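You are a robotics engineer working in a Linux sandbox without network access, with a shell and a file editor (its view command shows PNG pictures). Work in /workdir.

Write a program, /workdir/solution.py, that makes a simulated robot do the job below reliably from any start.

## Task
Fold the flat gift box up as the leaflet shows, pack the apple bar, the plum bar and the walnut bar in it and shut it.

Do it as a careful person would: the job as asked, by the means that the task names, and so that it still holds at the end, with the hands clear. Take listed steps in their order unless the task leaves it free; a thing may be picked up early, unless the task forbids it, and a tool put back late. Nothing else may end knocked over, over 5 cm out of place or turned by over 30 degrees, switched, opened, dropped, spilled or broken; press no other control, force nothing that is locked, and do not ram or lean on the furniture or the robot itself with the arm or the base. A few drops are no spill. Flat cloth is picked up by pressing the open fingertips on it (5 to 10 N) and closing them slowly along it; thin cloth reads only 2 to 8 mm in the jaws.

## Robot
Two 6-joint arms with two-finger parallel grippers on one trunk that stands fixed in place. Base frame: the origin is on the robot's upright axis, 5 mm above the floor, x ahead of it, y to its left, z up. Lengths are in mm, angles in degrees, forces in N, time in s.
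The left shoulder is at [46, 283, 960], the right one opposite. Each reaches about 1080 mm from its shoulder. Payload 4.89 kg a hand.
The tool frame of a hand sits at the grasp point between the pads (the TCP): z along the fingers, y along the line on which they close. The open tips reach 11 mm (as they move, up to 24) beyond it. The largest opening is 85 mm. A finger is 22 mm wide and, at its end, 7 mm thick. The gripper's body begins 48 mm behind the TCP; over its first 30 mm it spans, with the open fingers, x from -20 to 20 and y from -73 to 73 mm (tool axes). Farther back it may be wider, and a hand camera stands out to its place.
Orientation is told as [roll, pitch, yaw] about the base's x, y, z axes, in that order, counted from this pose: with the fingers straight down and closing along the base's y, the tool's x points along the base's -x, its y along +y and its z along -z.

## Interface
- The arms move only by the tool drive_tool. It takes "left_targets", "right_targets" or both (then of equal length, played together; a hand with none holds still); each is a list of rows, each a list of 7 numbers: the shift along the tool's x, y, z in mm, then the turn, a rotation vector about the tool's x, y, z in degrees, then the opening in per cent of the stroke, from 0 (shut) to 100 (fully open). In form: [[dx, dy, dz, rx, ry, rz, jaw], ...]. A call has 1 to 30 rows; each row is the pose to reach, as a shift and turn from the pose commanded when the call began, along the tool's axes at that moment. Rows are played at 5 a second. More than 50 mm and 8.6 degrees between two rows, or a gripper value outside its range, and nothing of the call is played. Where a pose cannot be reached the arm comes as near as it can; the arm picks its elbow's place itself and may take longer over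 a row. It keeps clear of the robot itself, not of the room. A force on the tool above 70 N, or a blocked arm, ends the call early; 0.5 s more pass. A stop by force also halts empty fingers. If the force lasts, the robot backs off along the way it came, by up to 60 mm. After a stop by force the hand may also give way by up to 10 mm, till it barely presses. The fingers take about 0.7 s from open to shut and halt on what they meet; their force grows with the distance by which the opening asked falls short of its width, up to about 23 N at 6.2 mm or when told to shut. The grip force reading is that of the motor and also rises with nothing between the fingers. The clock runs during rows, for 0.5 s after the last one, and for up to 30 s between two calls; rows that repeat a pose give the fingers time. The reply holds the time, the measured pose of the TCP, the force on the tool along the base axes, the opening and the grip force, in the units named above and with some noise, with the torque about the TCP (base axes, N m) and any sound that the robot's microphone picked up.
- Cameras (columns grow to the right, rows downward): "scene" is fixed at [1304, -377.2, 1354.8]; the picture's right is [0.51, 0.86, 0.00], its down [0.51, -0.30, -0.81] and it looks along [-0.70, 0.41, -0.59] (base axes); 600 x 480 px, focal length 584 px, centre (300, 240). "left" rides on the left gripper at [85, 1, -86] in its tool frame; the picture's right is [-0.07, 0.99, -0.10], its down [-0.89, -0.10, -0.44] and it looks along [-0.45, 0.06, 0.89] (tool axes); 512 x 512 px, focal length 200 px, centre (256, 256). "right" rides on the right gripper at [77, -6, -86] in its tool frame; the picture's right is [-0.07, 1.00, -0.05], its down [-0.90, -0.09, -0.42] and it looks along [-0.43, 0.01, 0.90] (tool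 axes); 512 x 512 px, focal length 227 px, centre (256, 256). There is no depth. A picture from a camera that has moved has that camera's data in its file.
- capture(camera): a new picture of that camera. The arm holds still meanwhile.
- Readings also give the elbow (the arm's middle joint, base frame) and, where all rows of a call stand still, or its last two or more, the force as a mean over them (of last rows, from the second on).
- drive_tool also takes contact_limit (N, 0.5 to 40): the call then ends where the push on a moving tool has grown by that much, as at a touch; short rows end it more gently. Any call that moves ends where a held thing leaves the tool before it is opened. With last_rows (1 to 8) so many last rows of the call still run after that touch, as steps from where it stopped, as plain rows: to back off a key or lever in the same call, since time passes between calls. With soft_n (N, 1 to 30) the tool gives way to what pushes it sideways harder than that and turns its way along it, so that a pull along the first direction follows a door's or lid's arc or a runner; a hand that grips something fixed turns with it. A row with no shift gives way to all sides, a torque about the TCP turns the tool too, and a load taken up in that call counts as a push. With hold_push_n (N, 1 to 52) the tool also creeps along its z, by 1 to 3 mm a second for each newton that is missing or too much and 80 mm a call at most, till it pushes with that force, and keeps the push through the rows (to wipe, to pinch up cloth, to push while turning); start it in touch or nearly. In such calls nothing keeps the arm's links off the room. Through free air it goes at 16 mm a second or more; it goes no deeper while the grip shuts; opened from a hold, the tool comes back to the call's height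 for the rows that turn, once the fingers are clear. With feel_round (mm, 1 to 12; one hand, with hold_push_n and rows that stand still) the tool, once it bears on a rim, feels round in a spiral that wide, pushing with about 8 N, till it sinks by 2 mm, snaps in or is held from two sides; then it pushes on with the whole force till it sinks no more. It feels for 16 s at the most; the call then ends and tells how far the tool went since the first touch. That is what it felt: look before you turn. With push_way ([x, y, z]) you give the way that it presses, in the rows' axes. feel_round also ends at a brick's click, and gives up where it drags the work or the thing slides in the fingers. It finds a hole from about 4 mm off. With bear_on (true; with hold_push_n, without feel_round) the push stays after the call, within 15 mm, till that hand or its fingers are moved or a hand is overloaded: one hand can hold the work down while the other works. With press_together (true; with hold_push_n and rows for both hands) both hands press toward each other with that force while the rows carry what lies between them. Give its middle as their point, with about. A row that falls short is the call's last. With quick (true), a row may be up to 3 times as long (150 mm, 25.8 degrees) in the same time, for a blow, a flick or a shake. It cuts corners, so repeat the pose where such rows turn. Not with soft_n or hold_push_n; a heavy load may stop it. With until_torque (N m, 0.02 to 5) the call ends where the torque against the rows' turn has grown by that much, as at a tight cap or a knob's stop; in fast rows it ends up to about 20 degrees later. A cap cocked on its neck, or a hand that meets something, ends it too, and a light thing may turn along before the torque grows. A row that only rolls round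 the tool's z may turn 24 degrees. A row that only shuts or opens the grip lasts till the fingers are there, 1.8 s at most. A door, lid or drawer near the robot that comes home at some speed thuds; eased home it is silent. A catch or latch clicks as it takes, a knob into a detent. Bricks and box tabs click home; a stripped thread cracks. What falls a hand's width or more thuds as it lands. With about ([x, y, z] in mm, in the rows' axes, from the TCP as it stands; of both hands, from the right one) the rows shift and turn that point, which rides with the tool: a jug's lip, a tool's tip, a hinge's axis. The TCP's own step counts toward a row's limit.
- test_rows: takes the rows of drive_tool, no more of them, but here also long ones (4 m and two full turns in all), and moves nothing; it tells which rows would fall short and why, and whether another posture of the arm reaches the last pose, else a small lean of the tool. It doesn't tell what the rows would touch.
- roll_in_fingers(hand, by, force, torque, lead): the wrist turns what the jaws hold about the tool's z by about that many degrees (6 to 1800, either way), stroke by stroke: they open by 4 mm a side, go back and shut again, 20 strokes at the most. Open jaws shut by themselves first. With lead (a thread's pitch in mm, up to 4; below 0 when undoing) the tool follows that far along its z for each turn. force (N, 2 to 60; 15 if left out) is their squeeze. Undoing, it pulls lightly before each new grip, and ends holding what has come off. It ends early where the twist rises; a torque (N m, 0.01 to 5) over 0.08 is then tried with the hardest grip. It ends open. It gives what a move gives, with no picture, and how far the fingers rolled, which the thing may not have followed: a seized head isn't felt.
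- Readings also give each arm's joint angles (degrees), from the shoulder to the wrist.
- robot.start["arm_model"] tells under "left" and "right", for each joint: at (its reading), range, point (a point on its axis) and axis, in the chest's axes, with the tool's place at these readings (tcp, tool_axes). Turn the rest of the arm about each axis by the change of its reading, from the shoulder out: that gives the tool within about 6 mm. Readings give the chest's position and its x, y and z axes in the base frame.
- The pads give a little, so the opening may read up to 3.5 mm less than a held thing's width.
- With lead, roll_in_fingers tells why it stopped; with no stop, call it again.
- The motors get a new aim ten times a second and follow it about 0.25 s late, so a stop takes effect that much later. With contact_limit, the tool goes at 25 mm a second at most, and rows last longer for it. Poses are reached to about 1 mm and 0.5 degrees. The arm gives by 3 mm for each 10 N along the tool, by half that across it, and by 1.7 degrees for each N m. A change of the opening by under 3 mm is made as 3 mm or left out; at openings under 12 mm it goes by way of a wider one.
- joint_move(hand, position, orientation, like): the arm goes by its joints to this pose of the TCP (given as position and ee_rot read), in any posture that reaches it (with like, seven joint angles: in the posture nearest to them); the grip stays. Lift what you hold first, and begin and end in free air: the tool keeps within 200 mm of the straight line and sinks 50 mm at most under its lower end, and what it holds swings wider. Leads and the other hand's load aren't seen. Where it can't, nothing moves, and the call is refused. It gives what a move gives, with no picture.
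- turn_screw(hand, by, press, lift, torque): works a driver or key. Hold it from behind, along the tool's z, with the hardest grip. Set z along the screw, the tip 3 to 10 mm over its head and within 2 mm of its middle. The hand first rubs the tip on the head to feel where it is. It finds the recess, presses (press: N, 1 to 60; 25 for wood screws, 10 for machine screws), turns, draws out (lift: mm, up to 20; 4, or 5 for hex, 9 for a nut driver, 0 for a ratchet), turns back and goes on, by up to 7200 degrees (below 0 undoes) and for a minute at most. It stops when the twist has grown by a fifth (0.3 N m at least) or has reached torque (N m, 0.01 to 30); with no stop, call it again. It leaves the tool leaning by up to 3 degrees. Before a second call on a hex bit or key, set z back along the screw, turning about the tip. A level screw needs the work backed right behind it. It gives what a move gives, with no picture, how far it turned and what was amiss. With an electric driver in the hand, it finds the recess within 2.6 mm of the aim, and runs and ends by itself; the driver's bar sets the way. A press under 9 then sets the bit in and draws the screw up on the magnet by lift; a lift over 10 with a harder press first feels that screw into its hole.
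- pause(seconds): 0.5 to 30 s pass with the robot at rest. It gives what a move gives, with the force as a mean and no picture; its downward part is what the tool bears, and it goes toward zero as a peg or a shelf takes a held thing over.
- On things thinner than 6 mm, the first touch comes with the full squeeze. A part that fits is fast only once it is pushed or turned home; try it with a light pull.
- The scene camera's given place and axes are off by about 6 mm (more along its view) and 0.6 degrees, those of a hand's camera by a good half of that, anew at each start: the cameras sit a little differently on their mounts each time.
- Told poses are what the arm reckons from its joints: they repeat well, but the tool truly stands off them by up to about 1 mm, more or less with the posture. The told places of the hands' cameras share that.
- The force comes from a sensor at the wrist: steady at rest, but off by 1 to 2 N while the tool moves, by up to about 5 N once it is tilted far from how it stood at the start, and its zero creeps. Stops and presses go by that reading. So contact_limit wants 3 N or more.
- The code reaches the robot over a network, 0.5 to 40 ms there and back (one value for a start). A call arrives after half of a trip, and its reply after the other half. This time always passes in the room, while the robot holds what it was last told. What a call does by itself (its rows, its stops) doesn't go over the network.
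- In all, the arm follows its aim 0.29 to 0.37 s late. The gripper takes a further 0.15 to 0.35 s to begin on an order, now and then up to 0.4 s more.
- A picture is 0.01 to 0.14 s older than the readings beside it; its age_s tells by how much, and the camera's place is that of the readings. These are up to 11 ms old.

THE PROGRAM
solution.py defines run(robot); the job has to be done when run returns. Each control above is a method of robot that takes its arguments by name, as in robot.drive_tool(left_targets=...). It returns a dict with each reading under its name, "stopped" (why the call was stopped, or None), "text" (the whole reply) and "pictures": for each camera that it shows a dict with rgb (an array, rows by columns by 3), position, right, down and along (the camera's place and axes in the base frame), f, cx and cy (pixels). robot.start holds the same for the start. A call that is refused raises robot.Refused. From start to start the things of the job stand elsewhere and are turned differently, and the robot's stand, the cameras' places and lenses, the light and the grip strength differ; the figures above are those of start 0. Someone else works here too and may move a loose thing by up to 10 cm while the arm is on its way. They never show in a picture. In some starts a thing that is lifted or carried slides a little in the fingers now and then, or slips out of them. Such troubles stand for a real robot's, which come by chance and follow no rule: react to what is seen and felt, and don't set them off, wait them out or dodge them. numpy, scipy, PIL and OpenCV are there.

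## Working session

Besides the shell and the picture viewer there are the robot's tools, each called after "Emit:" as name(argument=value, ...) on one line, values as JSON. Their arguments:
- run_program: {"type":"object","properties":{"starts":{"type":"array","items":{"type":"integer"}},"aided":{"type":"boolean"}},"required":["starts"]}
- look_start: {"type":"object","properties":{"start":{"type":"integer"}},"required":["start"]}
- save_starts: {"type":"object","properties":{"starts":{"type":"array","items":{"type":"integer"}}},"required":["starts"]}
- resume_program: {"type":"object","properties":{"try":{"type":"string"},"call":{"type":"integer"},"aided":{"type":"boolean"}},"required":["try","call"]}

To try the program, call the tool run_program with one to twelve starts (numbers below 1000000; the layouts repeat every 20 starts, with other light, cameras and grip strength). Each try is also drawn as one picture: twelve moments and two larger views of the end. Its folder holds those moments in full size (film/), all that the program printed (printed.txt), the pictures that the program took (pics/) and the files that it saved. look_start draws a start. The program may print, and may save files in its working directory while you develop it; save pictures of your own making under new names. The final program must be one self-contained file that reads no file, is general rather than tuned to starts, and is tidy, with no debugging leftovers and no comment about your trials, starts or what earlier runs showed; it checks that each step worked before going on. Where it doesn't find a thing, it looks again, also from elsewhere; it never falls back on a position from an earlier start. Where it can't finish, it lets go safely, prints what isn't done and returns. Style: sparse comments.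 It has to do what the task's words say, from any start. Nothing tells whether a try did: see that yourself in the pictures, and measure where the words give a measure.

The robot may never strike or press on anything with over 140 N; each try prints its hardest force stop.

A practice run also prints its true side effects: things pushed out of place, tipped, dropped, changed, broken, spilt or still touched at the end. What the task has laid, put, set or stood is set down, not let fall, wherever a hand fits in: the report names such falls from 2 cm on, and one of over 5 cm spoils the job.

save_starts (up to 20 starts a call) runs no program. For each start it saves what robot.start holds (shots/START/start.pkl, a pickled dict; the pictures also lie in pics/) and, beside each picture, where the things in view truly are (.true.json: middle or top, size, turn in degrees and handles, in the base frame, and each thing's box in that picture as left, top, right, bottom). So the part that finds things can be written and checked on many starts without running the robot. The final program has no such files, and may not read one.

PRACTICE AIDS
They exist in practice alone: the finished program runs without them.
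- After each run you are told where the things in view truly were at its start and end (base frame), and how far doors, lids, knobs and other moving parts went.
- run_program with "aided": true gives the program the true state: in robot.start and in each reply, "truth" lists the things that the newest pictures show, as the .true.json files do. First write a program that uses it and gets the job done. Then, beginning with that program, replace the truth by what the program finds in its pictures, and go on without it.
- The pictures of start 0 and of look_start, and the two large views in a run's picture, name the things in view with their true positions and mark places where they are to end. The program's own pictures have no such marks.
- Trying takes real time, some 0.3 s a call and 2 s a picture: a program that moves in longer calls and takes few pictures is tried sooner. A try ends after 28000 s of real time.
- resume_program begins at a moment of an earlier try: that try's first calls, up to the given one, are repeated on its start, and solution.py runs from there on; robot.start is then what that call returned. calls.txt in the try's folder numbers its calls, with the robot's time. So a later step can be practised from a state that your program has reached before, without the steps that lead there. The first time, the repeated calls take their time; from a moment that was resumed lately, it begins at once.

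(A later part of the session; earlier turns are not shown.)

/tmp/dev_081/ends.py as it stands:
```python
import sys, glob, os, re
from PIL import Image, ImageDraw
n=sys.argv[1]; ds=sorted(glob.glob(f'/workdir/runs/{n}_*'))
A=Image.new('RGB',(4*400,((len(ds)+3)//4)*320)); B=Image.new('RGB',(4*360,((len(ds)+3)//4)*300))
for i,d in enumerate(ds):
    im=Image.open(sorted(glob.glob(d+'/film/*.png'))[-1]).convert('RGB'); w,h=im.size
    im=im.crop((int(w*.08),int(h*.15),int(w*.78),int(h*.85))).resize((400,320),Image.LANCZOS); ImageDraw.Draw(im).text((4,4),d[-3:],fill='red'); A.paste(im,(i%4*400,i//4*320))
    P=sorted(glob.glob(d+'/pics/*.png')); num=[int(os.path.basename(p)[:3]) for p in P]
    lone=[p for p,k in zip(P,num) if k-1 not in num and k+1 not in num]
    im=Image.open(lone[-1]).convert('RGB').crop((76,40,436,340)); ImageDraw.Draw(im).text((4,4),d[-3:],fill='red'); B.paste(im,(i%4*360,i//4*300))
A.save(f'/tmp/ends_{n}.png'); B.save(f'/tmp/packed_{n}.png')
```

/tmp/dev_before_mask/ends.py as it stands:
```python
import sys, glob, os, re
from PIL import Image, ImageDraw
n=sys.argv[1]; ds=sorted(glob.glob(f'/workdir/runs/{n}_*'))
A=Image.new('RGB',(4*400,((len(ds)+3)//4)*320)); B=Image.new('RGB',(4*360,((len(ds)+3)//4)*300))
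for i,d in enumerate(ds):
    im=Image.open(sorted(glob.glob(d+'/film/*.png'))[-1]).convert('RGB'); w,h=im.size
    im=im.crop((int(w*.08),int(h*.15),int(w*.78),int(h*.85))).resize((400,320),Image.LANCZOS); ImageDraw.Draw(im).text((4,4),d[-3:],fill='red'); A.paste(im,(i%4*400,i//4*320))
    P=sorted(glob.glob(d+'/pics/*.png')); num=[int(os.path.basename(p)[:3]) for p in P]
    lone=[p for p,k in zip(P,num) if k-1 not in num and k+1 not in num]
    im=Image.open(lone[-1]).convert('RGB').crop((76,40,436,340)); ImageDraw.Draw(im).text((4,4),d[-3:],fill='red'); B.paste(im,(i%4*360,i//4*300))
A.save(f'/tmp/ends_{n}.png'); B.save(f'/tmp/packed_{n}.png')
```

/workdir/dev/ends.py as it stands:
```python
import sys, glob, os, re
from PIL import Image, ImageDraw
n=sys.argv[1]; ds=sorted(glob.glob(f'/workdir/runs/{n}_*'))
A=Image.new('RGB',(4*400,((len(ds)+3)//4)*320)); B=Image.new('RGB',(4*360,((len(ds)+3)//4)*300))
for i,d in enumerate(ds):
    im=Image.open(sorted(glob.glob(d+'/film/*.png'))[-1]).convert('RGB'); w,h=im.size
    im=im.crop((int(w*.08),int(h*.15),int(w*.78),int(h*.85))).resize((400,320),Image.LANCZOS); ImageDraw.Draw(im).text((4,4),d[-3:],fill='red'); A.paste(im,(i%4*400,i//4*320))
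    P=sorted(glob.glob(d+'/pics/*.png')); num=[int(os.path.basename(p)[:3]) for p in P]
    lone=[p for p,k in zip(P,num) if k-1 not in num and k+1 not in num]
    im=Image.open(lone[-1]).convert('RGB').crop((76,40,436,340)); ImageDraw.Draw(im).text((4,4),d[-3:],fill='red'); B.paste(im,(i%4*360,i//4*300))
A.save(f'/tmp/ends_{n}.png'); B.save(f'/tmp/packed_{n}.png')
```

Emit:
run_program(starts=[412005,633023,158042,907060,271081,846104,529126,384147,715168,60189,942210,237231])

```text
start 412005: the program ran to its end; ended at 732 s after 435 calls; force stops 0; side effects: none; picture: runs/087_start412005/film.png
truly, at the start (base frame, mm): flat gift box middle [480.0, -259.0, 747.0], turned -80.0 degrees; apple bar middle [624.0, -68.0, 754.0], turned -10.0 degrees; flat gift box inside top [482.0, -259.0, 749.0], turned -80.0 degrees; plum bar middle [366.0, 36.0, 754.0], turned -46.0 degrees; walnut bar middle [751.0, -66.0, 754.0], turned 123.0 degrees; leaflet middle [630.0, 150.0, 878.0], turned -8.0 degrees; flat gift box right back ear middle [607.0, -344.0, 747.0], turned to 0.0 degrees (shut 90.0, open 0.0); flat gift box right lid wing middle [713.0, -316.0, 747.0], turned to 0.0 degrees (shut 90.0, open 0.0); flat gift box right side middle [498.0, -363.0, 747.0], turned to 0.0 degrees (shut 90.0, open 0.0); flat gift box back wall middle [590.0, -240.0, 747.0], turned to -0.0 degrees (shut 90.0, open 0.0); flat gift box lid middle [694.0, -223.0, 747.0], turned to 0.0 degrees (shut 90.0, open 0.0); flat gift box right front ear middle [387.0, -382.0, 747.0], turned to -0.0 degrees (shut 90.0, open 0.0); flat gift box left back ear middle [571.0, -136.0, 747.0], turned to 0.0 degrees (shut 90.0, open 0.0); flat gift box lid flap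 middle [793.0, -206.0, 747.0], turned to 0.0 degrees (shut 90.0, open 0.0); flat gift box left lid wing middle [681.0, -128.0, 747.0], turned to 0.0 degrees (shut 90.0, open 0.0); flat gift box left side middle [463.0, -155.0, 747.0], turned to 0.0 degrees (shut 90.0, open 0.0)
truly, at the end (base frame, mm): flat gift box right lid wing middle [496.0, -336.0, 776.0], turned to 87.8 degrees (shut 90.0, open 0.0); flat gift box right side middle [494.0, -339.0, 771.0], turned to 89.9 degrees (shut 90.0, open 0.0); flat gift box lid middle [522.0, -262.0, 795.0], turned to 90.1 degrees (shut 90.0, open 0.0); flat gift box wall top middle [438.0, -236.0, 795.0], turned to 92.2 degrees (shut 90.0, open 0.0); flat gift box lid flap middle [445.0, -238.0, 774.0], turned to 90.2 degrees (shut 90.0, open 0.0); flat gift box inner wall middle [442.0, -237.0, 771.0], turned to 87.0 degrees (shut 90.0, open 0.0); flat gift box front wall middle [435.0, -235.0, 771.0], turned to 89.4 degrees (shut 90.0, open 0.0); flat gift box back wall middle [600.0, -286.0, 771.0], turned to 90.4 degrees (shut 90.0, open 0.0); leaflet middle [630.0, 150.0, 878.0], turned -8.0 degrees; flat gift box left lid wing middle [542.0, -187.0, 776.0], turned to 87.8 degrees (shut 90.0, open 0.0); flat gift box left side middle [542.0, -183.0, 771.0], turned to 89.9 degrees (shut 90.0, open 0.0)
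truly, parts that move: flat gift box right back ear turns from 90 (shut) to 0 (open) degrees: 0 at the start, -60 to 162.3 on the way, 91.1 at the end; flat gift box right lid wing turns from 90 (shut) to 0 (open) degrees: 0 at the start, 0 to 141.8 on the way, 87.8 at the end; flat gift box right side turns from 90 (shut) to 0 (open) degrees: 0 at the start, 0 to 155.1 on the way, 89.9 at the end; flat gift box back wall turns from 90 (shut) to 0 (open) degrees: -0 at the start, -0.1 to 90.6 on the way, 90.4 at the end; flat gift box lid turns from 90 (shut) to 0 (open) degrees: 0 at the start, -1.2 to 90.1 on the way, 90.1 at the end; flat gift box right front ear turns from 90 (shut) to 0 (open) degrees: -0 at the start, -60.1 to 154.3 on the way, 89.6 at the end; flat gift box left back ear turns from 90 (shut) to 0 (open) degrees: 0 at the start, -57.2 to 162.1 on the way, 91.5 at the end; flat gift box lid flap turns from 90 (shut) to 0 (open) degrees: 0 at the start, 0 to 140.9 on the way, 90.2 at the end

start 633023: the program ran to its end; ended at 638 s after 372 calls; force stops 0; side effects: none; picture: runs/087_start633023/film.png
truly, at the start (base frame, mm): flat gift box middle [510.0, -74.0, 742.0], turned -153.0 degrees; apple bar middle [639.0, 59.0, 749.0], turned 119.0 degrees; flat gift box inside top [511.0, -76.0, 744.0], turned -153.0 degrees; plum bar middle [526.0, 163.0, 749.0], turned 148.0 degrees; walnut bar middle [720.0, -5.0, 749.0], turned -109.0 degrees; leaflet middle [709.0, 237.0, 874.0], turned -27.0 degrees; flat gift box back wall middle [561.0, -173.0, 742.0], turned to -0.0 degrees (shut 90.0, open 0.0); flat gift box left front ear middle [554.0, 74.0, 742.0], turned to -0.0 degrees (shut 90.0, open 0.0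); flat gift box inner wall middle [436.0, 73.0, 742.0], turned to 0.0 degrees (shut 90.0, open 0.0); flat gift box right back ear middle [466.0, -220.0, 742.0], turned to 0.0 degrees (shut 90.0, open 0.0); flat gift box wall top middle [448.0, 49.0, 742.0], turned to -0.0 degrees (shut 90.0, open 0.0); flat gift box lid middle [608.0, -267.0, 742.0], turned to 0.0 degrees (shut 90.0, open 0.0); flat gift box right side middle [416.0, -122.0, 742.0], turned to 0.0 degrees (shut 90.0, open 0.0); flat gift box left back ear middle [654.0, -125.0, 742.0], turned to 0.0 degrees (shut 90.0, open 0.0); flat gift box right lid wing middle [524.0, -313.0, 742.0], turned to 0.0 degrees (shut 90.0, open 0.0); flat gift box front wall middle [460.0, 24.0, 742.0], turned to -0.0 degrees (shut 90.0, open 0.0)
truly, at the end (base frame, mm): leaflet middle [709.0, 237.0, 874.0], turned -27.0 degrees
truly, parts that move: flat gift box back wall turns from 90 (shut) to 0 (open) degrees: -0 at the start, -0.7 to 90.6 on the way, 89.9 at the end; flat gift box left front ear turns from 90 (shut) to 0 (open) degrees: -0 at the start, -48.6 to 152.5 on the way, 89.6 at the end; flat gift box inner wall turns from 90 (shut) to 0 (open) degrees: 0 at the start, 0 to 126.6 on the way, 88.3 at the end; flat gift box right back ear turns from 90 (shut) to 0 (open) degrees: 0 at the start, -64.5 to 164.3 on the way, 92.4 at the end; flat gift box wall top turns from 90 (shut) to 0 (open) degrees: -0 at the start, -0 to 92.3 on the way, 90.9 at the end; flat gift box lid turns from 90 (shut) to 0 (open) degrees: 0 at the start, -1.3 to 90.6 on the way, 90.6 at the end; flat gift box right side turns from 90 (shut) to 0 (open) degrees: 0 at the start, 0 to 156.5 on the way, 90.1 at the end;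 flat gift box left back ear turns from 90 (shut) to 0 (open) degrees: 0 at the start, -48.5 to 160.4 on the way, 91.6 at the end

start 158042: the program ran to its end; ended at 683 s after 400 calls; force stops 0; side effects: none; picture: runs/087_start158042/film.png
truly, at the start (base frame, mm): flat gift box middle [625.0, -230.0, 751.0], turned 85.0 degrees; apple bar middle [457.0, -8.0, 759.0], turned 15.0 degrees; flat gift box inside top [623.0, -230.0, 753.0], turned 85.0 degrees; plum bar middle [604.0, -49.0, 759.0], turned -26.0 degrees; walnut bar middle [853.0, -89.0, 759.0], turned -36.0 degrees; leaflet middle [658.0, 130.0, 882.0], turned -14.0 degrees; flat gift box left side middle [616.0, -335.0, 751.0], turned to 0.0 degrees (shut 90.0, open 0.0); flat gift box left back ear middle [506.0, -325.0, 751.0], turned to 0.0 degrees (shut 90.0, open 0.0); flat gift box left front ear middle [728.0, -344.0, 751.0], turned to -0.0 degrees (shut 90.0, open 0.0); flat gift box back wall middle [514.0, -220.0, 751.0], turned to -0.0 degrees (shut 90.0, open 0.0); flat gift box front wall middle [735.0, -239.0, 751.0], turned to -0.0 degrees (shut 90.0, open 0.0); flat gift box left lid wing middle [398.0, -306.0, 751.0], turned to 0.0 degrees (shut 90.0, open 0.0); flat gift box wall top middle [762.0, -241.0, 751.0], turned to -0.0 degrees (shut 90.0, open 0.0); flat gift box right back ear middle [524.0, -115.0, 751.0], turned to 0.0 degrees (shut 90.0, open 0.0); flat gift box right side middle [634.0, -124.0, 751.0], turned to 0.0 degrees (shut 90.0, open 0.0); flat gift box inner wall middle [789.0, -244.0, 751.0], turned to 0.0 degrees (shut 90.0, open 0.0)
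truly, at the end (base frame, mm): flat gift box left lid wing middle [547.0, -308.0, 780.0], turned to 87.8 degrees (shut 90.0, open 0.0); flat gift box left side middle [547.0, -313.0, 775.0], turned to 89.8 degrees (shut 90.0, open 0.0); flat gift box lid middle [563.0, -232.0, 799.0], turned to 89.9 degrees (shut 90.0, open 0.0); flat gift box back wall middle [484.0, -212.0, 775.0], turned to 90.5 degrees (shut 90.0, open 0.0); flat gift box wall top middle [649.0, -254.0, 799.0], turned to 92.3 degrees (shut 90.0, open 0.0); flat gift box lid flap middle [642.0, -253.0, 779.0], turned to 90.4 degrees (shut 90.0, open 0.0); flat gift box inner wall middle [645.0, -253.0, 775.0], turned to 86.9 degrees (shut 90.0, open 0.0); leaflet middle [658.0, 130.0, 882.0], turned -14.0 degrees; flat gift box front wall middle [652.0, -255.0, 775.0], turned to 89.4 degrees (shut 90.0, open 0.0)
truly, parts that move: flat gift box left side turns from 90 (shut) to 0 (open) degrees: 0 at the start, 0 to 154.7 on the way, 89.8 at the end; flat gift box left back ear turns from 90 (shut) to 0 (open) degrees: 0 at the start, -58.6 to 161.5 on the way, 90.9 at the end; flat gift box left front ear turns from 90 (shut) to 0 (open) degrees: -0 at the start, -58.6 to 153.6 on the way, 89.6 at the end; flat gift box back wall turns from 90 (shut) to 0 (open) degrees: -0 at the start, -0.6 to 90.5 on the way, 90.5 at the end; flat gift box front wall turns from 90 (shut) to 0 (open) degrees: -0 at the start, -0 to 90.6 on the way, 89.4 at the end; flat gift box left lid wing turns from 90 (shut) to 0 (open) degrees: 0 at the start, 0 to 141.8 on the way, 87.8 at the end; flat gift box wall top turns from 90 (shut) to 0 (open) degrees: -0 at the start, -0.2 to 95 on the way, 92.3 at the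 end; flat gift box right back ear turns from 90 (shut) to 0 (open) degrees: 0 at the start, -57.5 to 160.6 on the way, 90.2 at the end

start 907060: the program ran to its end; ended at 700 s after 402 calls; force stops 0; side effects: none; picture: runs/087_start907060/film.png
truly, at the start (base frame, mm): flat gift box middle [617.0, -68.0, 737.0], turned -83.0 degrees; apple bar middle [508.0, 120.0, 743.0], turned 124.0 degrees; flat gift box inside top [618.0, -68.0, 738.0], turned -83.0 degrees; plum bar middle [918.0, 180.0, 743.0], turned -153.0 degrees; walnut bar middle [662.0, 180.0, 743.0], turned -14.0 degrees; leaflet middle [653.0, 361.0, 868.0], turned 11.0 degrees; flat gift box right front ear middle [517.0, -186.0, 737.0], turned to -0.0 degrees (shut 90.0, open 0.0); flat gift box right side middle [629.0, -173.0, 737.0], turned to 0.0 degrees (shut 90.0, open 0.0); flat gift box front wall middle [507.0, -81.0, 737.0], turned to -0.0 degrees (shut 90.0, open 0.0); flat gift box wall top middle [480.0, -84.0, 737.0], turned to -0.0 degrees (shut 90.0, open 0.0); flat gift box inner wall middle [453.0, -87.0, 737.0], turned to 0.0 degrees (shut 90.0, open 0.0); flat gift box right back ear middle [738.0, -160.0, 737.0], turned to 0.0 degrees (shut 90.0, open 0.0); flat gift box left front ear middle [493.0, 24.0, 737.0], turned to -0.0 degrees (shut 90.0, open 0.0); flat gift box left side middle [605.0, 37.0, 737.0], turned to 0.0 degrees (shut 90.0, open 0.0); flat gift box back wall middle [727.0, -55.0, 737.0], turned to -0.0 degrees (shut 90.0, open 0.0); flat gift box left back ear middle [714.0, 49.0, 737.0], turned to 0.0 degrees (shut 90.0, open 0.0)
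truly, at the end (base frame, mm): leaflet middle [653.0, 361.0, 868.0], turned 11.0 degrees
truly, parts that move: flat gift box right front ear turns from 90 (shut) to 0 (open) degrees: -0 at the start, -60.1 to 153.4 on the way, 89.6 at the end; flat gift box right side turns from 90 (shut) to 0 (open) degrees: 0 at the start, 0 to 155.1 on the way, 90.1 at the end; flat gift box front wall turns from 90 (shut) to 0 (open) degrees: -0 at the start, -0 to 90.7 on the way, 89.4 at the end; flat gift box wall top turns from 90 (shut) to 0 (open) degrees: -0 at the start, -0.3 to 93.7 on the way, 92.3 at the end; flat gift box inner wall turns from 90 (shut) to 0 (open) degrees: 0 at the start, 0 to 127 on the way, 86.9 at the end; flat gift box right back ear turns from 90 (shut) to 0 (open) degrees: 0 at the start, -60.1 to 162.4 on the way, 92.8 at the end; flat gift box left front ear turns from 90 (shut) to 0 (open) degrees: -0 at the start, -57.6 to 152.7 on the way, 89.6 at the end; flat gift box left side turns from 90 (shut) to 0 (open) degrees: 0 at the start, 0 to 154.4 on the way, 90.5 at the end

start 271081: the program ran to its end; ended at 660 s after 376 calls; force stops 0; side effects: none; picture: runs/087_start271081/film.png
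truly, at the start (base frame, mm): flat gift box middle [708.0, -16.0, 749.0], turned -73.0 degrees; apple bar middle [531.0, 221.0, 757.0], turned 157.0 degrees; flat gift box inside top [710.0, -16.0, 751.0], turned -73.0 degrees; plum bar middle [721.0, 227.0, 757.0], turned -8.0 degrees; walnut bar middle [433.0, 154.0, 757.0], turned -158.0 degrees; leaflet middle [575.0, 405.0, 881.0], turned 8.0 degrees; flat gift box right front ear middle [632.0, -150.0, 749.0], turned to -0.0 degrees (shut 90.0, open 0.0); flat gift box wall top middle [576.0, -57.0, 749.0], turned to -0.0 degrees (shut 90.0, open 0.0); flat gift box front wall middle [602.0, -49.0, 749.0], turned to -0.0 degrees (shut 90.0, open 0.0); flat gift box inner wall middle [550.0, -65.0, 749.0], turned to 0.0 degrees (shut 90.0, open 0.0); flat gift box right side middle [739.0, -117.0, 749.0], turned to 0.0 degrees (shut 90.0, open 0.0); flat gift box left front ear middle [570.0, 52.0, 749.0], turned to -0.0 degrees (shut 90.0, open 0.0); flat gift box right back ear middle [845.0, -84.0, 749.0], turned to 0.0 degrees (shut 90.0, open 0.0); flat gift box left side middle [677.0, 85.0, 749.0], turned to 0.0 degrees (shut 90.0, open 0.0); flat gift box back wall middle [814.0, 17.0, 749.0], turned to -0.0 degrees (shut 90.0, open 0.0); flat gift box left back ear middle [782.0, 117.0, 749.0], turned to 0.0 degrees (shut 90.0, open 0.0)
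truly, at the end (base frame, mm): leaflet middle [575.0, 405.0, 881.0], turned 8.0 degrees
truly, parts that move: flat gift box right front ear turns from 90 (shut) to 0 (open) degrees: -0 at the start, -52.8 to 153.1 on the way, 89.6 at the end; flat gift box wall top turns from 90 (shut) to 0 (open) degrees: -0 at the start, -0.2 to 93.8 on the way, 92.1 at the end; flat gift box front wall turns from 90 (shut) to 0 (open) degrees: -0 at the start, -0 to 90.6 on the way, 89.4 at the end; flat gift box inner wall turns from 90 (shut) to 0 (open) degrees: 0 at the start, 0 to 127.2 on the way, 87.1 at the end; flat gift box right side turns from 90 (shut) to 0 (open) degrees: 0 at the start, 0 to 153 on the way, 90 at the end; flat gift box left front ear turns from 90 (shut) to 0 (open) degrees: -0 at the start, -54.5 to 154.5 on the way, 89.6 at the end; flat gift box right back ear turns from 90 (shut) to 0 (open) degrees: 0 at the start, -52.7 to 161 on the way, 92 at the end; flat gift box left side turns from 90 (shut) to 0 (open) degrees: 0 at the start, 0 to 153.4 on the way, 89.5 at the end

start 846104: the program ran to its end; ended at 694 s after 406 calls; force stops 0; side effects: none; picture: runs/087_start846104/film.png
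truly, at the start (base frame, mm): flat gift box middle [680.0, -235.0, 746.0], turned -89.0 degrees; apple bar middle [536.0, -10.0, 754.0], turned 57.0 degrees; flat gift box inside top [682.0, -234.0, 748.0], turned -89.0 degrees; plum bar middle [915.0, -20.0, 754.0], turned 91.0 degrees; walnut bar middle [814.0, -30.0, 754.0], turned 76.0 degrees; flat gift box right front ear middle [570.0, -343.0, 746.0], turned to -0.0 degrees (shut 90.0, open 0.0); leaflet middle [654.0, 181.0, 878.0], turned -14.0 degrees; flat gift box inner wall middle [515.0, -238.0, 746.0], turned to 0.0 degrees (shut 90.0, open 0.0); flat gift box wall top middle [542.0, -238.0, 746.0], turned to -0.0 degrees (shut 90.0, open 0.0); flat gift box front wall middle [569.0, -237.0, 746.0], turned to -0.0 degrees (shut 90.0, open 0.0); flat gift box right side middle [682.0, -340.0, 746.0], turned to 0.0 degrees (shut 90.0, open 0.0); flat gift box left front ear middle [565.0, -132.0, 746.0], turned to -0.0 degrees (shut 90.0, open 0.0); flat gift box right back ear middle [792.0, -338.0, 746.0], turned to 0.0 degrees (shut 90.0, open 0.0); flat gift box left side middle [678.0, -129.0, 746.0], turned to 0.0 degrees (shut 90.0, open 0.0); flat gift box back wall middle [791.0, -232.0, 746.0], turned to -0.0 degrees (shut 90.0, open 0.0); flat gift box left back ear middle [788.0, -127.0, 746.0], turned to 0.0 degrees (shut 90.0, open 0.0)
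truly, at the end (base frame, mm): flat gift box right lid wing middle [519.0, -296.0, 775.0], turned to 87.9 degrees (shut 90.0, open 0.0); flat gift box right side middle [517.0, -299.0, 771.0], turned to 90.3 degrees (shut 90.0, open 0.0); flat gift box wall top middle [449.0, -204.0, 794.0], turned to 92.0 degrees (shut 90.0, open 0.0); flat gift box lid middle [536.0, -220.0, 794.0], turned to 90.1 degrees (shut 90.0, open 0.0); leaflet middle [654.0, 181.0, 878.0], turned -14.0 degrees; flat gift box lid flap middle [456.0, -206.0, 774.0], turned to 90.1 degrees (shut 90.0, open 0.0); flat gift box inner wall middle [453.0, -205.0, 771.0], turned to 87.2 degrees (shut 90.0, open 0.0); flat gift box front wall middle [446.0, -204.0, 771.0], turned to 89.4 degrees (shut 90.0, open 0.0); flat gift box back wall middle [616.0, -235.0, 771.0], turned to 90.3 degrees (shut 90.0, open 0.0)
truly, parts that move: flat gift box right front ear turns from 90 (shut) to 0 (open) degrees: -0 at the start, -60 to 153.4 on the way, 89.6 at the end; flat gift box inner wall turns from 90 (shut) to 0 (open) degrees: 0 at the start, 0 to 126.1 on the way, 87.2 at the end; flat gift box wall top turns from 90 (shut) to 0 (open) degrees: -0 at the start, -0.1 to 93.5 on the way, 92 at the end; flat gift box front wall turns from 90 (shut) to 0 (open) degrees: -0 at the start, -0 to 90.6 on the way, 89.4 at the end; flat gift box right side turns from 90 (shut) to 0 (open) degrees: 0 at the start, 0 to 155.1 on the way, 90.3 at the end; flat gift box left front ear turns from 90 (shut) to 0 (open) degrees: -0 at the start, -58.6 to 154.4 on the way, 89.6 at the end; flat gift box right back ear turns from 90 (shut) to 0 (open) degrees: 0 at the start, -60 to 162 on the way, 92.5 at the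 end; flat gift box left side turns from 90 (shut) to 0 (open) degrees: 0 at the start, 0 to 154.7 on the way, 89.9 at the end

start 529126: the program ran to its end; ended at 654 s after 389 calls; force stops 0; side effects: none; picture: runs/087_start529126/film.png
truly, at the start (base frame, mm): flat gift box middle [668.0, -134.0, 737.0], turned 68.0 degrees; apple bar middle [897.0, -22.0, 744.0], turned -99.0 degrees; flat gift box inside top [666.0, -133.0, 738.0], turned 68.0 degrees; plum bar middle [528.0, 188.0, 744.0], turned -37.0 degrees; walnut bar middle [678.0, 126.0, 744.0], turned -175.0 degrees; leaflet middle [793.0, 275.0, 868.0], turned -32.0 degrees; flat gift box left front ear middle [732.0, -274.0, 737.0], turned to -0.0 degrees (shut 90.0, open 0.0); flat gift box left side middle [628.0, -231.0, 737.0], turned to 0.0 degrees (shut 90.0, open 0.0); flat gift box front wall middle [770.0, -176.0, 737.0], turned to -0.0 degrees (shut 90.0, open 0.0); flat gift box wall top middle [796.0, -186.0, 737.0], turned to -0.0 degrees (shut 90.0, open 0.0); flat gift box inner wall middle [821.0, -196.0, 737.0], turned to 0.0 degrees (shut 90.0, open 0.0); flat gift box left back ear middle [526.0, -189.0, 737.0], turned to 0.0 degrees (shut 90.0, open 0.0); flat gift box back wall middle [565.0, -92.0, 737.0], turned to -0.0 degrees (shut 90.0, open 0.0); flat gift box right front ear middle [812.0, -78.0, 737.0], turned to -0.0 degrees (shut 90.0, open 0.0); flat gift box right side middle [708.0, -36.0, 737.0], turned to 0.0 degrees (shut 90.0, open 0.0); flat gift box left lid wing middle [429.0, -139.0, 737.0], turned to 0.0 degrees (shut 90.0, open 0.0)
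truly, at the end (base frame, mm): 
truly, parts that move: flat gift box left front ear turns from 90 (shut) to 0 (open) degrees: -0 at the start, -58.6 to 155.1 on the way, 89.6 at the end; flat gift box left side turns from 90 (shut) to 0 (open) degrees: 0 at the start, 0 to 154.6 on the way, 90 at the end; flat gift box front wall turns from 90 (shut) to 0 (open) degrees: -0 at the start, -0 to 90.6 on the way, 89.4 at the end; flat gift box wall top turns from 90 (shut) to 0 (open) degrees: -0 at the start, -0.2 to 95.1 on the way, 92.3 at the end; flat gift box inner wall turns from 90 (shut) to 0 (open) degrees: 0 at the start, 0 to 127 on the way, 86.8 at the end; flat gift box left back ear turns from 90 (shut) to 0 (open) degrees: 0 at the start, -58.5 to 161.6 on the way, 92.2 at the end; flat gift box back wall turns from 90 (shut) to 0 (open) degrees: -0 at the start, -1.1 to 90.6 on the way, 90 at the end; flat gift box right front ear turns from 90 (shut) to 0 (open) degrees: -0 at the start, -53.9 to 153.9 on the way, 89.6 at the end

start 384147: the program ran to its end; ended at 668 s after 405 calls; force stops 0; side effects: none; picture: runs/087_start384147/film.png
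truly, at the start (base frame, mm): flat gift box middle [564.0, -34.0, 741.0], turned -103.0 degrees; apple bar middle [587.0, 174.0, 748.0], turned 2.0 degrees; flat gift box inside top [566.0, -34.0, 742.0], turned -103.0 degrees; plum bar middle [746.0, 202.0, 748.0], turned -117.0 degrees; walnut bar middle [494.0, 213.0, 748.0], turned 25.0 degrees; leaflet middle [554.0, 384.0, 872.0], turned 13.0 degrees; flat gift box right side middle [541.0, -137.0, 741.0], turned to 0.0 degrees (shut 90.0, open 0.0); flat gift box right back ear middle [648.0, -161.0, 741.0], turned to 0.0 degrees (shut 90.0, open 0.0); flat gift box right front ear middle [431.0, -112.0, 741.0], turned to -0.0 degrees (shut 90.0, open 0.0); flat gift box left front ear middle [477.0, 94.0, 741.0], turned to -0.0 degrees (shut 90.0, open 0.0); flat gift box back wall middle [672.0, -58.0, 741.0], turned to -0.0 degrees (shut 90.0, open 0.0); flat gift box front wall middle [456.0, -9.0, 741.0], turned to -0.0 degrees (shut 90.0, open 0.0); flat gift box wall top middle [429.0, -3.0, 741.0], turned to -0.0 degrees (shut 90.0, open 0.0); flat gift box left side middle [587.0, 69.0, 741.0], turned to 0.0 degrees (shut 90.0, open 0.0); flat gift box inner wall middle [403.0, 3.0, 741.0], turned to 0.0 degrees (shut 90.0, open 0.0); flat gift box right lid wing middle [757.0, -175.0, 741.0], turned to 0.0 degrees (shut 90.0, open 0.0)
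truly, at the end (base frame, mm): leaflet middle [554.0, 384.0, 872.0], turned 13.0 degrees
truly, parts that move: flat gift box right side turns from 90 (shut) to 0 (open) degrees: 0 at the start, 0 to 154.6 on the way, 89.7 at the end; flat gift box right back ear turns from 90 (shut) to 0 (open) degrees: 0 at the start, -58.4 to 162.9 on the way, 91.7 at the end; flat gift box right front ear turns from 90 (shut) to 0 (open) degrees: -0 at the start, -58.5 to 154 on the way, 89.6 at the end; flat gift box left front ear turns from 90 (shut) to 0 (open) degrees: -0 at the start, -56 to 153.9 on the way, 89.6 at the end; flat gift box back wall turns from 90 (shut) to 0 (open) degrees: -0 at the start, -0 to 90.6 on the way, 90.4 at the end; flat gift box front wall turns from 90 (shut) to 0 (open) degrees: -0 at the start, -0 to 90.7 on the way, 89.4 at the end; flat gift box wall top turns from 90 (shut) to 0 (open) degrees: -0 at the start, -0 to 92.6 on the way, 91.3 at the end; flat gift box left side turns from 90 (shut) to 0 (open) degrees: 0 at the start, 0 to 153.9 on the way, 90.2 at the end

start 715168: the program ran to its end; ended at 700 s after 408 calls; force stops 0; side effects: none; picture: runs/087_start715168/film.png
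truly, at the start (base frame, mm): flat gift box middle [423.0, -217.0, 748.0], turned -105.0 degrees; apple bar middle [453.0, 5.0, 756.0], turned 150.0 degrees; flat gift box inside top [425.0, -217.0, 750.0], turned -105.0 degrees; plum bar middle [786.0, -59.0, 756.0], turned 142.0 degrees; walnut bar middle [618.0, -29.0, 756.0], turned -169.0 degrees; leaflet middle [599.0, 165.0, 879.0], turned -16.0 degrees; flat gift box right back ear middle [502.0, -347.0, 748.0], turned to 0.0 degrees (shut 90.0, open 0.0); flat gift box right lid wing middle [610.0, -366.0, 748.0], turned to 0.0 degrees (shut 90.0, open 0.0); flat gift box back wall middle [530.0, -246.0, 748.0], turned to -0.0 degrees (shut 90.0, open 0.0); flat gift box lid middle [632.0, -273.0, 748.0], turned to 0.0 degrees (shut 90.0, open 0.0); flat gift box right side middle [396.0, -319.0, 748.0], turned to 0.0 degrees (shut 90.0, open 0.0); flat gift box lid flap middle [730.0, -299.0, 748.0], turned to 0.0 degrees (shut 90.0, open 0.0); flat gift box left lid wing middle [660.0, -181.0, 748.0], turned to 0.0 degrees (shut 90.0, open 0.0); flat gift box left back ear middle [557.0, -144.0, 748.0], turned to 0.0 degrees (shut 90.0, open 0.0); flat gift box right front ear middle [287.0, -290.0, 748.0], turned to -0.0 degrees (shut 90.0, open 0.0); flat gift box left side middle [450.0, -115.0, 748.0], turned to 0.0 degrees (shut 90.0, open 0.0)
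truly, at the end (base frame, mm): flat gift box inside top [502.0, -213.0, 750.0], turned -102.0 degrees; flat gift box right lid wing middle [486.0, -289.0, 777.0], turned to 87.8 degrees (shut 90.0, open 0.0); flat gift box right side middle [483.0, -292.0, 772.0], turned to 90.0 degrees (shut 90.0, open 0.0); leaflet middle [599.0, 165.0, 879.0], turned -16.0 degrees; flat gift box lid middle [505.0, -213.0, 796.0], turned to 90.6 degrees (shut 90.0, open 0.0); flat gift box wall top middle [419.0, -195.0, 796.0], turned to 91.9 degrees (shut 90.0, open 0.0); flat gift box lid flap middle [426.0, -196.0, 776.0], turned to 89.6 degrees (shut 90.0, open 0.0); flat gift box inner wall middle [422.0, -195.0, 772.0], turned to 87.3 degrees (shut 90.0, open 0.0); flat gift box front wall middle [415.0, -194.0, 772.0], turned to 89.4 degrees (shut 90.0, open 0.0); flat gift box back wall middle [585.0, -231.0, 772.0], turned to 89.9 degrees (shut 90.0, open 0.0)
truly, parts that move: flat gift box right back ear turns from 90 (shut) to 0 (open) degrees: 0 at the start, -67.2 to 162.9 on the way, 91.7 at the end; flat gift box right lid wing turns from 90 (shut) to 0 (open) degrees: 0 at the start, 0 to 142.7 on the way, 87.8 at the end; flat gift box back wall turns from 90 (shut) to 0 (open) degrees: -0 at the start, -0 to 90.6 on the way, 89.9 at the end; flat gift box lid turns from 90 (shut) to 0 (open) degrees: 0 at the start, -1.3 to 90.6 on the way, 90.6 at the end; flat gift box right side turns from 90 (shut) to 0 (open) degrees: 0 at the start, 0 to 157.3 on the way, 90 at the end; flat gift box lid flap turns from 90 (shut) to 0 (open) degrees: 0 at the start, 0 to 139.5 on the way, 89.6 at the end; flat gift box left lid wing turns from 90 (shut) to 0 (open)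 degrees: 0 at the start, 0 to 140.8 on the way, 87.9 at the end; flat gift box left back ear turns from 90 (shut) to 0 (open) degrees: 0 at the start, -51 to 160.8 on the way, 90.7 at the end

start 60189: the program ran to its end; ended at 686 s after 396 calls; force stops 0; side effects: none; picture: runs/087_start60189/film.png
truly, at the start (base frame, mm): flat gift box middle [658.0, -171.0, 743.0], turned -89.0 degrees; apple bar middle [549.0, 22.0, 750.0], turned -61.0 degrees; flat gift box inside top [660.0, -171.0, 745.0], turned -89.0 degrees; plum bar middle [652.0, 35.0, 750.0], turned 92.0 degrees; walnut bar middle [883.0, 17.0, 750.0], turned -104.0 degrees; leaflet middle [701.0, 211.0, 874.0], turned -2.0 degrees; flat gift box right side middle [661.0, -277.0, 743.0], turned to 0.0 degrees (shut 90.0, open 0.0); flat gift box right front ear middle [548.0, -280.0, 743.0], turned to -0.0 degrees (shut 90.0, open 0.0); flat gift box right back ear middle [771.0, -274.0, 743.0], turned to 0.0 degrees (shut 90.0, open 0.0); flat gift box front wall middle [547.0, -174.0, 743.0], turned to -0.0 degrees (shut 90.0, open 0.0); flat gift box back wall middle [769.0, -169.0, 743.0], turned to -0.0 degrees (shut 90.0, open 0.0); flat gift box right lid wing middle [880.0, -262.0, 743.0], turned to 0.0 degrees (shut 90.0, open 0.0); flat gift box wall top middle [520.0, -175.0, 743.0], turned to -0.0 degrees (shut 90.0, open 0.0); flat gift box left front ear middle [543.0, -69.0, 743.0], turned to -0.0 degrees (shut 90.0, open 0.0); flat gift box inner wall middle [493.0, -175.0, 743.0], turned to 0.0 degrees (shut 90.0, open 0.0); flat gift box left side middle [655.0, -66.0, 743.0], turned to 0.0 degrees (shut 90.0, open 0.0)
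truly, at the end (base frame, mm): flat gift box right lid wing middle [535.0, -283.0, 772.0], turned to 87.8 degrees (shut 90.0, open 0.0); flat gift box right side middle [533.0, -286.0, 767.0], turned to 90.0 degrees (shut 90.0, open 0.0); flat gift box lid middle [564.0, -211.0, 791.0], turned to 89.8 degrees (shut 90.0, open 0.0); flat gift box wall top middle [481.0, -182.0, 791.0], turned to 90.4 degrees (shut 90.0, open 0.0); leaflet middle [701.0, 211.0, 874.0], turned -2.0 degrees; flat gift box lid flap middle [487.0, -184.0, 771.0], turned to 90.4 degrees (shut 90.0, open 0.0); flat gift box inner wall middle [484.0, -183.0, 767.0], turned to 88.7 degrees (shut 90.0, open 0.0); flat gift box front wall middle [478.0, -181.0, 767.0], turned to 89.4 degrees (shut 90.0, open 0.0)
truly, parts that move: flat gift box right side turns from 90 (shut) to 0 (open) degrees: 0 at the start, 0 to 154.7 on the way, 90 at the end; flat gift box right front ear turns from 90 (shut) to 0 (open) degrees: -0 at the start, -58.8 to 152.9 on the way, 89.6 at the end; flat gift box right back ear turns from 90 (shut) to 0 (open) degrees: 0 at the start, -58.8 to 161.9 on the way, 91.3 at the end; flat gift box front wall turns from 90 (shut) to 0 (open) degrees: -0 at the start, -0 to 90.6 on the way, 89.4 at the end; flat gift box back wall turns from 90 (shut) to 0 (open) degrees: -0 at the start, -0.1 to 90.6 on the way, 90.3 at the end; flat gift box right lid wing turns from 90 (shut) to 0 (open) degrees: 0 at the start, 0 to 141.6 on the way, 87.8 at the end; flat gift box wall top turns from 90 (shut) to 0 (open) degrees: -0 at the start, -0 to 91.9 on the way, 90.4 at the end; flat gift box left front ear turns from 90 (shut) to 0 (open) degrees: -0 at the start, -58.5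 to 154.5 on the way, 89.6 at the end

start 942210: the program ran to its end; ended at 656 s after 382 calls; force stops 0; side effects: none; picture: runs/087_start942210/film.png
truly, at the start (base frame, mm): flat gift box middle [672.0, -142.0, 737.0], turned -50.0 degrees; apple bar middle [774.0, 172.0, 744.0], turned -2.0 degrees; flat gift box inside top [673.0, -141.0, 739.0], turned -50.0 degrees; plum bar middle [671.0, 85.0, 744.0], turned 11.0 degrees; walnut bar middle [463.0, 65.0, 744.0], turned -169.0 degrees; leaflet middle [612.0, 298.0, 869.0], turned 11.0 degrees; flat gift box right side middle [740.0, -222.0, 737.0], turned to 0.0 degrees (shut 90.0, open 0.0); flat gift box right front ear middle [655.0, -295.0, 737.0], turned to -0.0 degrees (shut 90.0, open 0.0); flat gift box front wall middle [587.0, -214.0, 737.0], turned to -0.0 degrees (shut 90.0, open 0.0); flat gift box wall top middle [566.0, -232.0, 737.0], turned to -0.0 degrees (shut 90.0, open 0.0); flat gift box right back ear middle [824.0, -151.0, 737.0], turned to 0.0 degrees (shut 90.0, open 0.0); flat gift box inner wall middle [546.0, -249.0, 737.0], turned to 0.0 degrees (shut 90.0, open 0.0); flat gift box back wall middle [756.0, -70.0, 737.0], turned to -0.0 degrees (shut 90.0, open 0.0); flat gift box left side middle [603.0, -62.0, 737.0], turned to 0.0 degrees (shut 90.0, open 0.0); flat gift box left front ear middle [518.0, -135.0, 737.0], turned to -0.0 degrees (shut 90.0, open 0.0); flat gift box left back ear middle [687.0, 10.0, 737.0], turned to 0.0 degrees (shut 90.0, open 0.0)
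truly, at the end (base frame, mm): leaflet middle [612.0, 298.0, 869.0], turned 11.0 degrees; flat gift box right lid wing middle [552.0, -219.0, 766.0], turned to 87.8 degrees (shut 90.0, open 0.0); flat gift box right side middle [550.0, -223.0, 762.0], turned to 89.9 degrees (shut 90.0, open 0.0)
truly, parts that move: flat gift box right side turns from 90 (shut) to 0 (open) degrees: 0 at the start, 0 to 152.1 on the way, 89.9 at the end; flat gift box right front ear turns from 90 (shut) to 0 (open) degrees: -0 at the start, -49.5 to 153 on the way, 89.6 at the end; flat gift box front wall turns from 90 (shut) to 0 (open) degrees: -0 at the start, -0 to 90.6 on the way, 89.4 at the end; flat gift box wall top turns from 90 (shut) to 0 (open) degrees: -0 at the start, -0 to 92.5 on the way, 91 at the end; flat gift box right back ear turns from 90 (shut) to 0 (open) degrees: 0 at the start, -49.5 to 161.1 on the way, 91.7 at the end; flat gift box inner wall turns from 90 (shut) to 0 (open) degrees: 0 at the start, 0 to 127.7 on the way, 88.2 at the end; flat gift box back wall turns from 90 (shut) to 0 (open) degrees: -0 at the start, -0.1 to 90.6 on the way, 90.1 at the end; flat gift box left side turns from 90 (shut) to 0 (open) degrees: 0 at the start, 0 to 156.6 on the way, 91.1 at the end

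start 237231: the program ran to its end; ended at 668 s after 398 calls; force stops 0; side effects: none; picture: runs/087_start237231/film.png
truly, at the start (base frame, mm): flat gift box middle [548.0, -312.0, 738.0], turned -100.0 degrees; apple bar middle [699.0, -55.0, 745.0], turned -141.0 degrees; flat gift box inside top [549.0, -313.0, 740.0], turned -100.0 degrees; plum bar middle [512.0, -19.0, 745.0], turned 166.0 degrees; walnut bar middle [909.0, -127.0, 745.0], turned 55.0 degrees; leaflet middle [672.0, 117.0, 869.0], turned -8.0 degrees; flat gift box right back ear middle [639.0, -435.0, 738.0], turned to 0.0 degrees (shut 90.0, open 0.0); flat gift box right side middle [530.0, -417.0, 738.0], turned to 0.0 degrees (shut 90.0, open 0.0); flat gift box right lid wing middle [748.0, -444.0, 738.0], turned to 0.0 degrees (shut 90.0, open 0.0); flat gift box back wall middle [657.0, -331.0, 738.0], turned to -0.0 degrees (shut 90.0, open 0.0); flat gift box right front ear middle [419.0, -397.0, 738.0], turned to -0.0 degrees (shut 90.0, open 0.0); flat gift box left side middle [566.0, -208.0, 738.0], turned to 0.0 degrees (shut 90.0, open 0.0); flat gift box left back ear middle [674.0, -227.0, 738.0], turned to 0.0 degrees (shut 90.0, open 0.0); flat gift box lid middle [761.0, -349.0, 738.0], turned to 0.0 degrees (shut 90.0, open 0.0); flat gift box left front ear middle [455.0, -189.0, 738.0], turned to -0.0 degrees (shut 90.0, open 0.0); flat gift box front wall middle [439.0, -294.0, 738.0], turned to -0.0 degrees (shut 90.0, open 0.0)
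truly, at the end (base frame, mm): flat gift box inside top [453.0, -254.0, 740.0], turned -113.0 degrees; flat gift box right lid wing middle [422.0, -326.0, 767.0], turned to 87.9 degrees (shut 90.0, open 0.0); flat gift box right side middle [419.0, -328.0, 762.0], turned to 90.1 degrees (shut 90.0, open 0.0); flat gift box lid middle [456.0, -255.0, 786.0], turned to 90.4 degrees (shut 90.0, open 0.0); flat gift box back wall middle [531.0, -288.0, 762.0], turned to 90.1 degrees (shut 90.0, open 0.0); flat gift box wall top middle [375.0, -220.0, 786.0], turned to 92.1 degrees (shut 90.0, open 0.0); flat gift box lid flap middle [381.0, -223.0, 765.0], turned to 89.8 degrees (shut 90.0, open 0.0); flat gift box inner wall middle [378.0, -222.0, 762.0], turned to 87.1 degrees (shut 90.0, open 0.0); flat gift box front wall middle [372.0, -219.0, 762.0], turned to 89.4 degrees (shut 90.0, open 0.0); flat gift box left lid wing middle [484.0, -183.0, 767.0], turned to 87.9 degrees (shut 90.0, open 0.0); flat gift box left side middle [484.0, -179.0, 762.0], turned to 90.4 degrees (shut 90.0, open 0.0)
truly, parts that move: flat gift box right back ear turns from 90 (shut) to 0 (open) degrees: 0 at the start, -63.1 to 163 on the way, 91.8 at the end; flat gift box right side turns from 90 (shut) to 0 (open) degrees: 0 at the start, 0 to 156.1 on the way, 90.1 at the end; flat gift box right lid wing turns from 90 (shut) to 0 (open) degrees: 0 at the start, 0 to 142.7 on the way, 87.9 at the end; flat gift box back wall turns from 90 (shut) to 0 (open) degrees: -0 at the start, -0.1 to 90.5 on the way, 90.1 at the end; flat gift box right front ear turns from 90 (shut) to 0 (open) degrees: -0 at the start, -63.2 to 153.8 on the way, 89.6 at the end; flat gift box left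 side turns from 90 (shut) to 0 (open) degrees: 0 at the start, 0 to 154.1 on the way, 90.4 at the end; flat gift box left back ear turns from 90 (shut) to 0 (open) degrees: 0 at the start, -56.6 to 160.7 on the way, 90.6 at the end; flat gift box lid turns from 90 (shut) to 0 (open) degrees: 0 at the start, -1.3 to 90.4 on the way, 90.4 at the end
```

```bash
cd /workdir; wc -c runs/087_*/printed.txt | tail -13 | awk '{printf $1" "}'; python3 dev/ends.py 087
```

```text
0 0 0 0 0 0 0 0 0 0 0 0 0 
```

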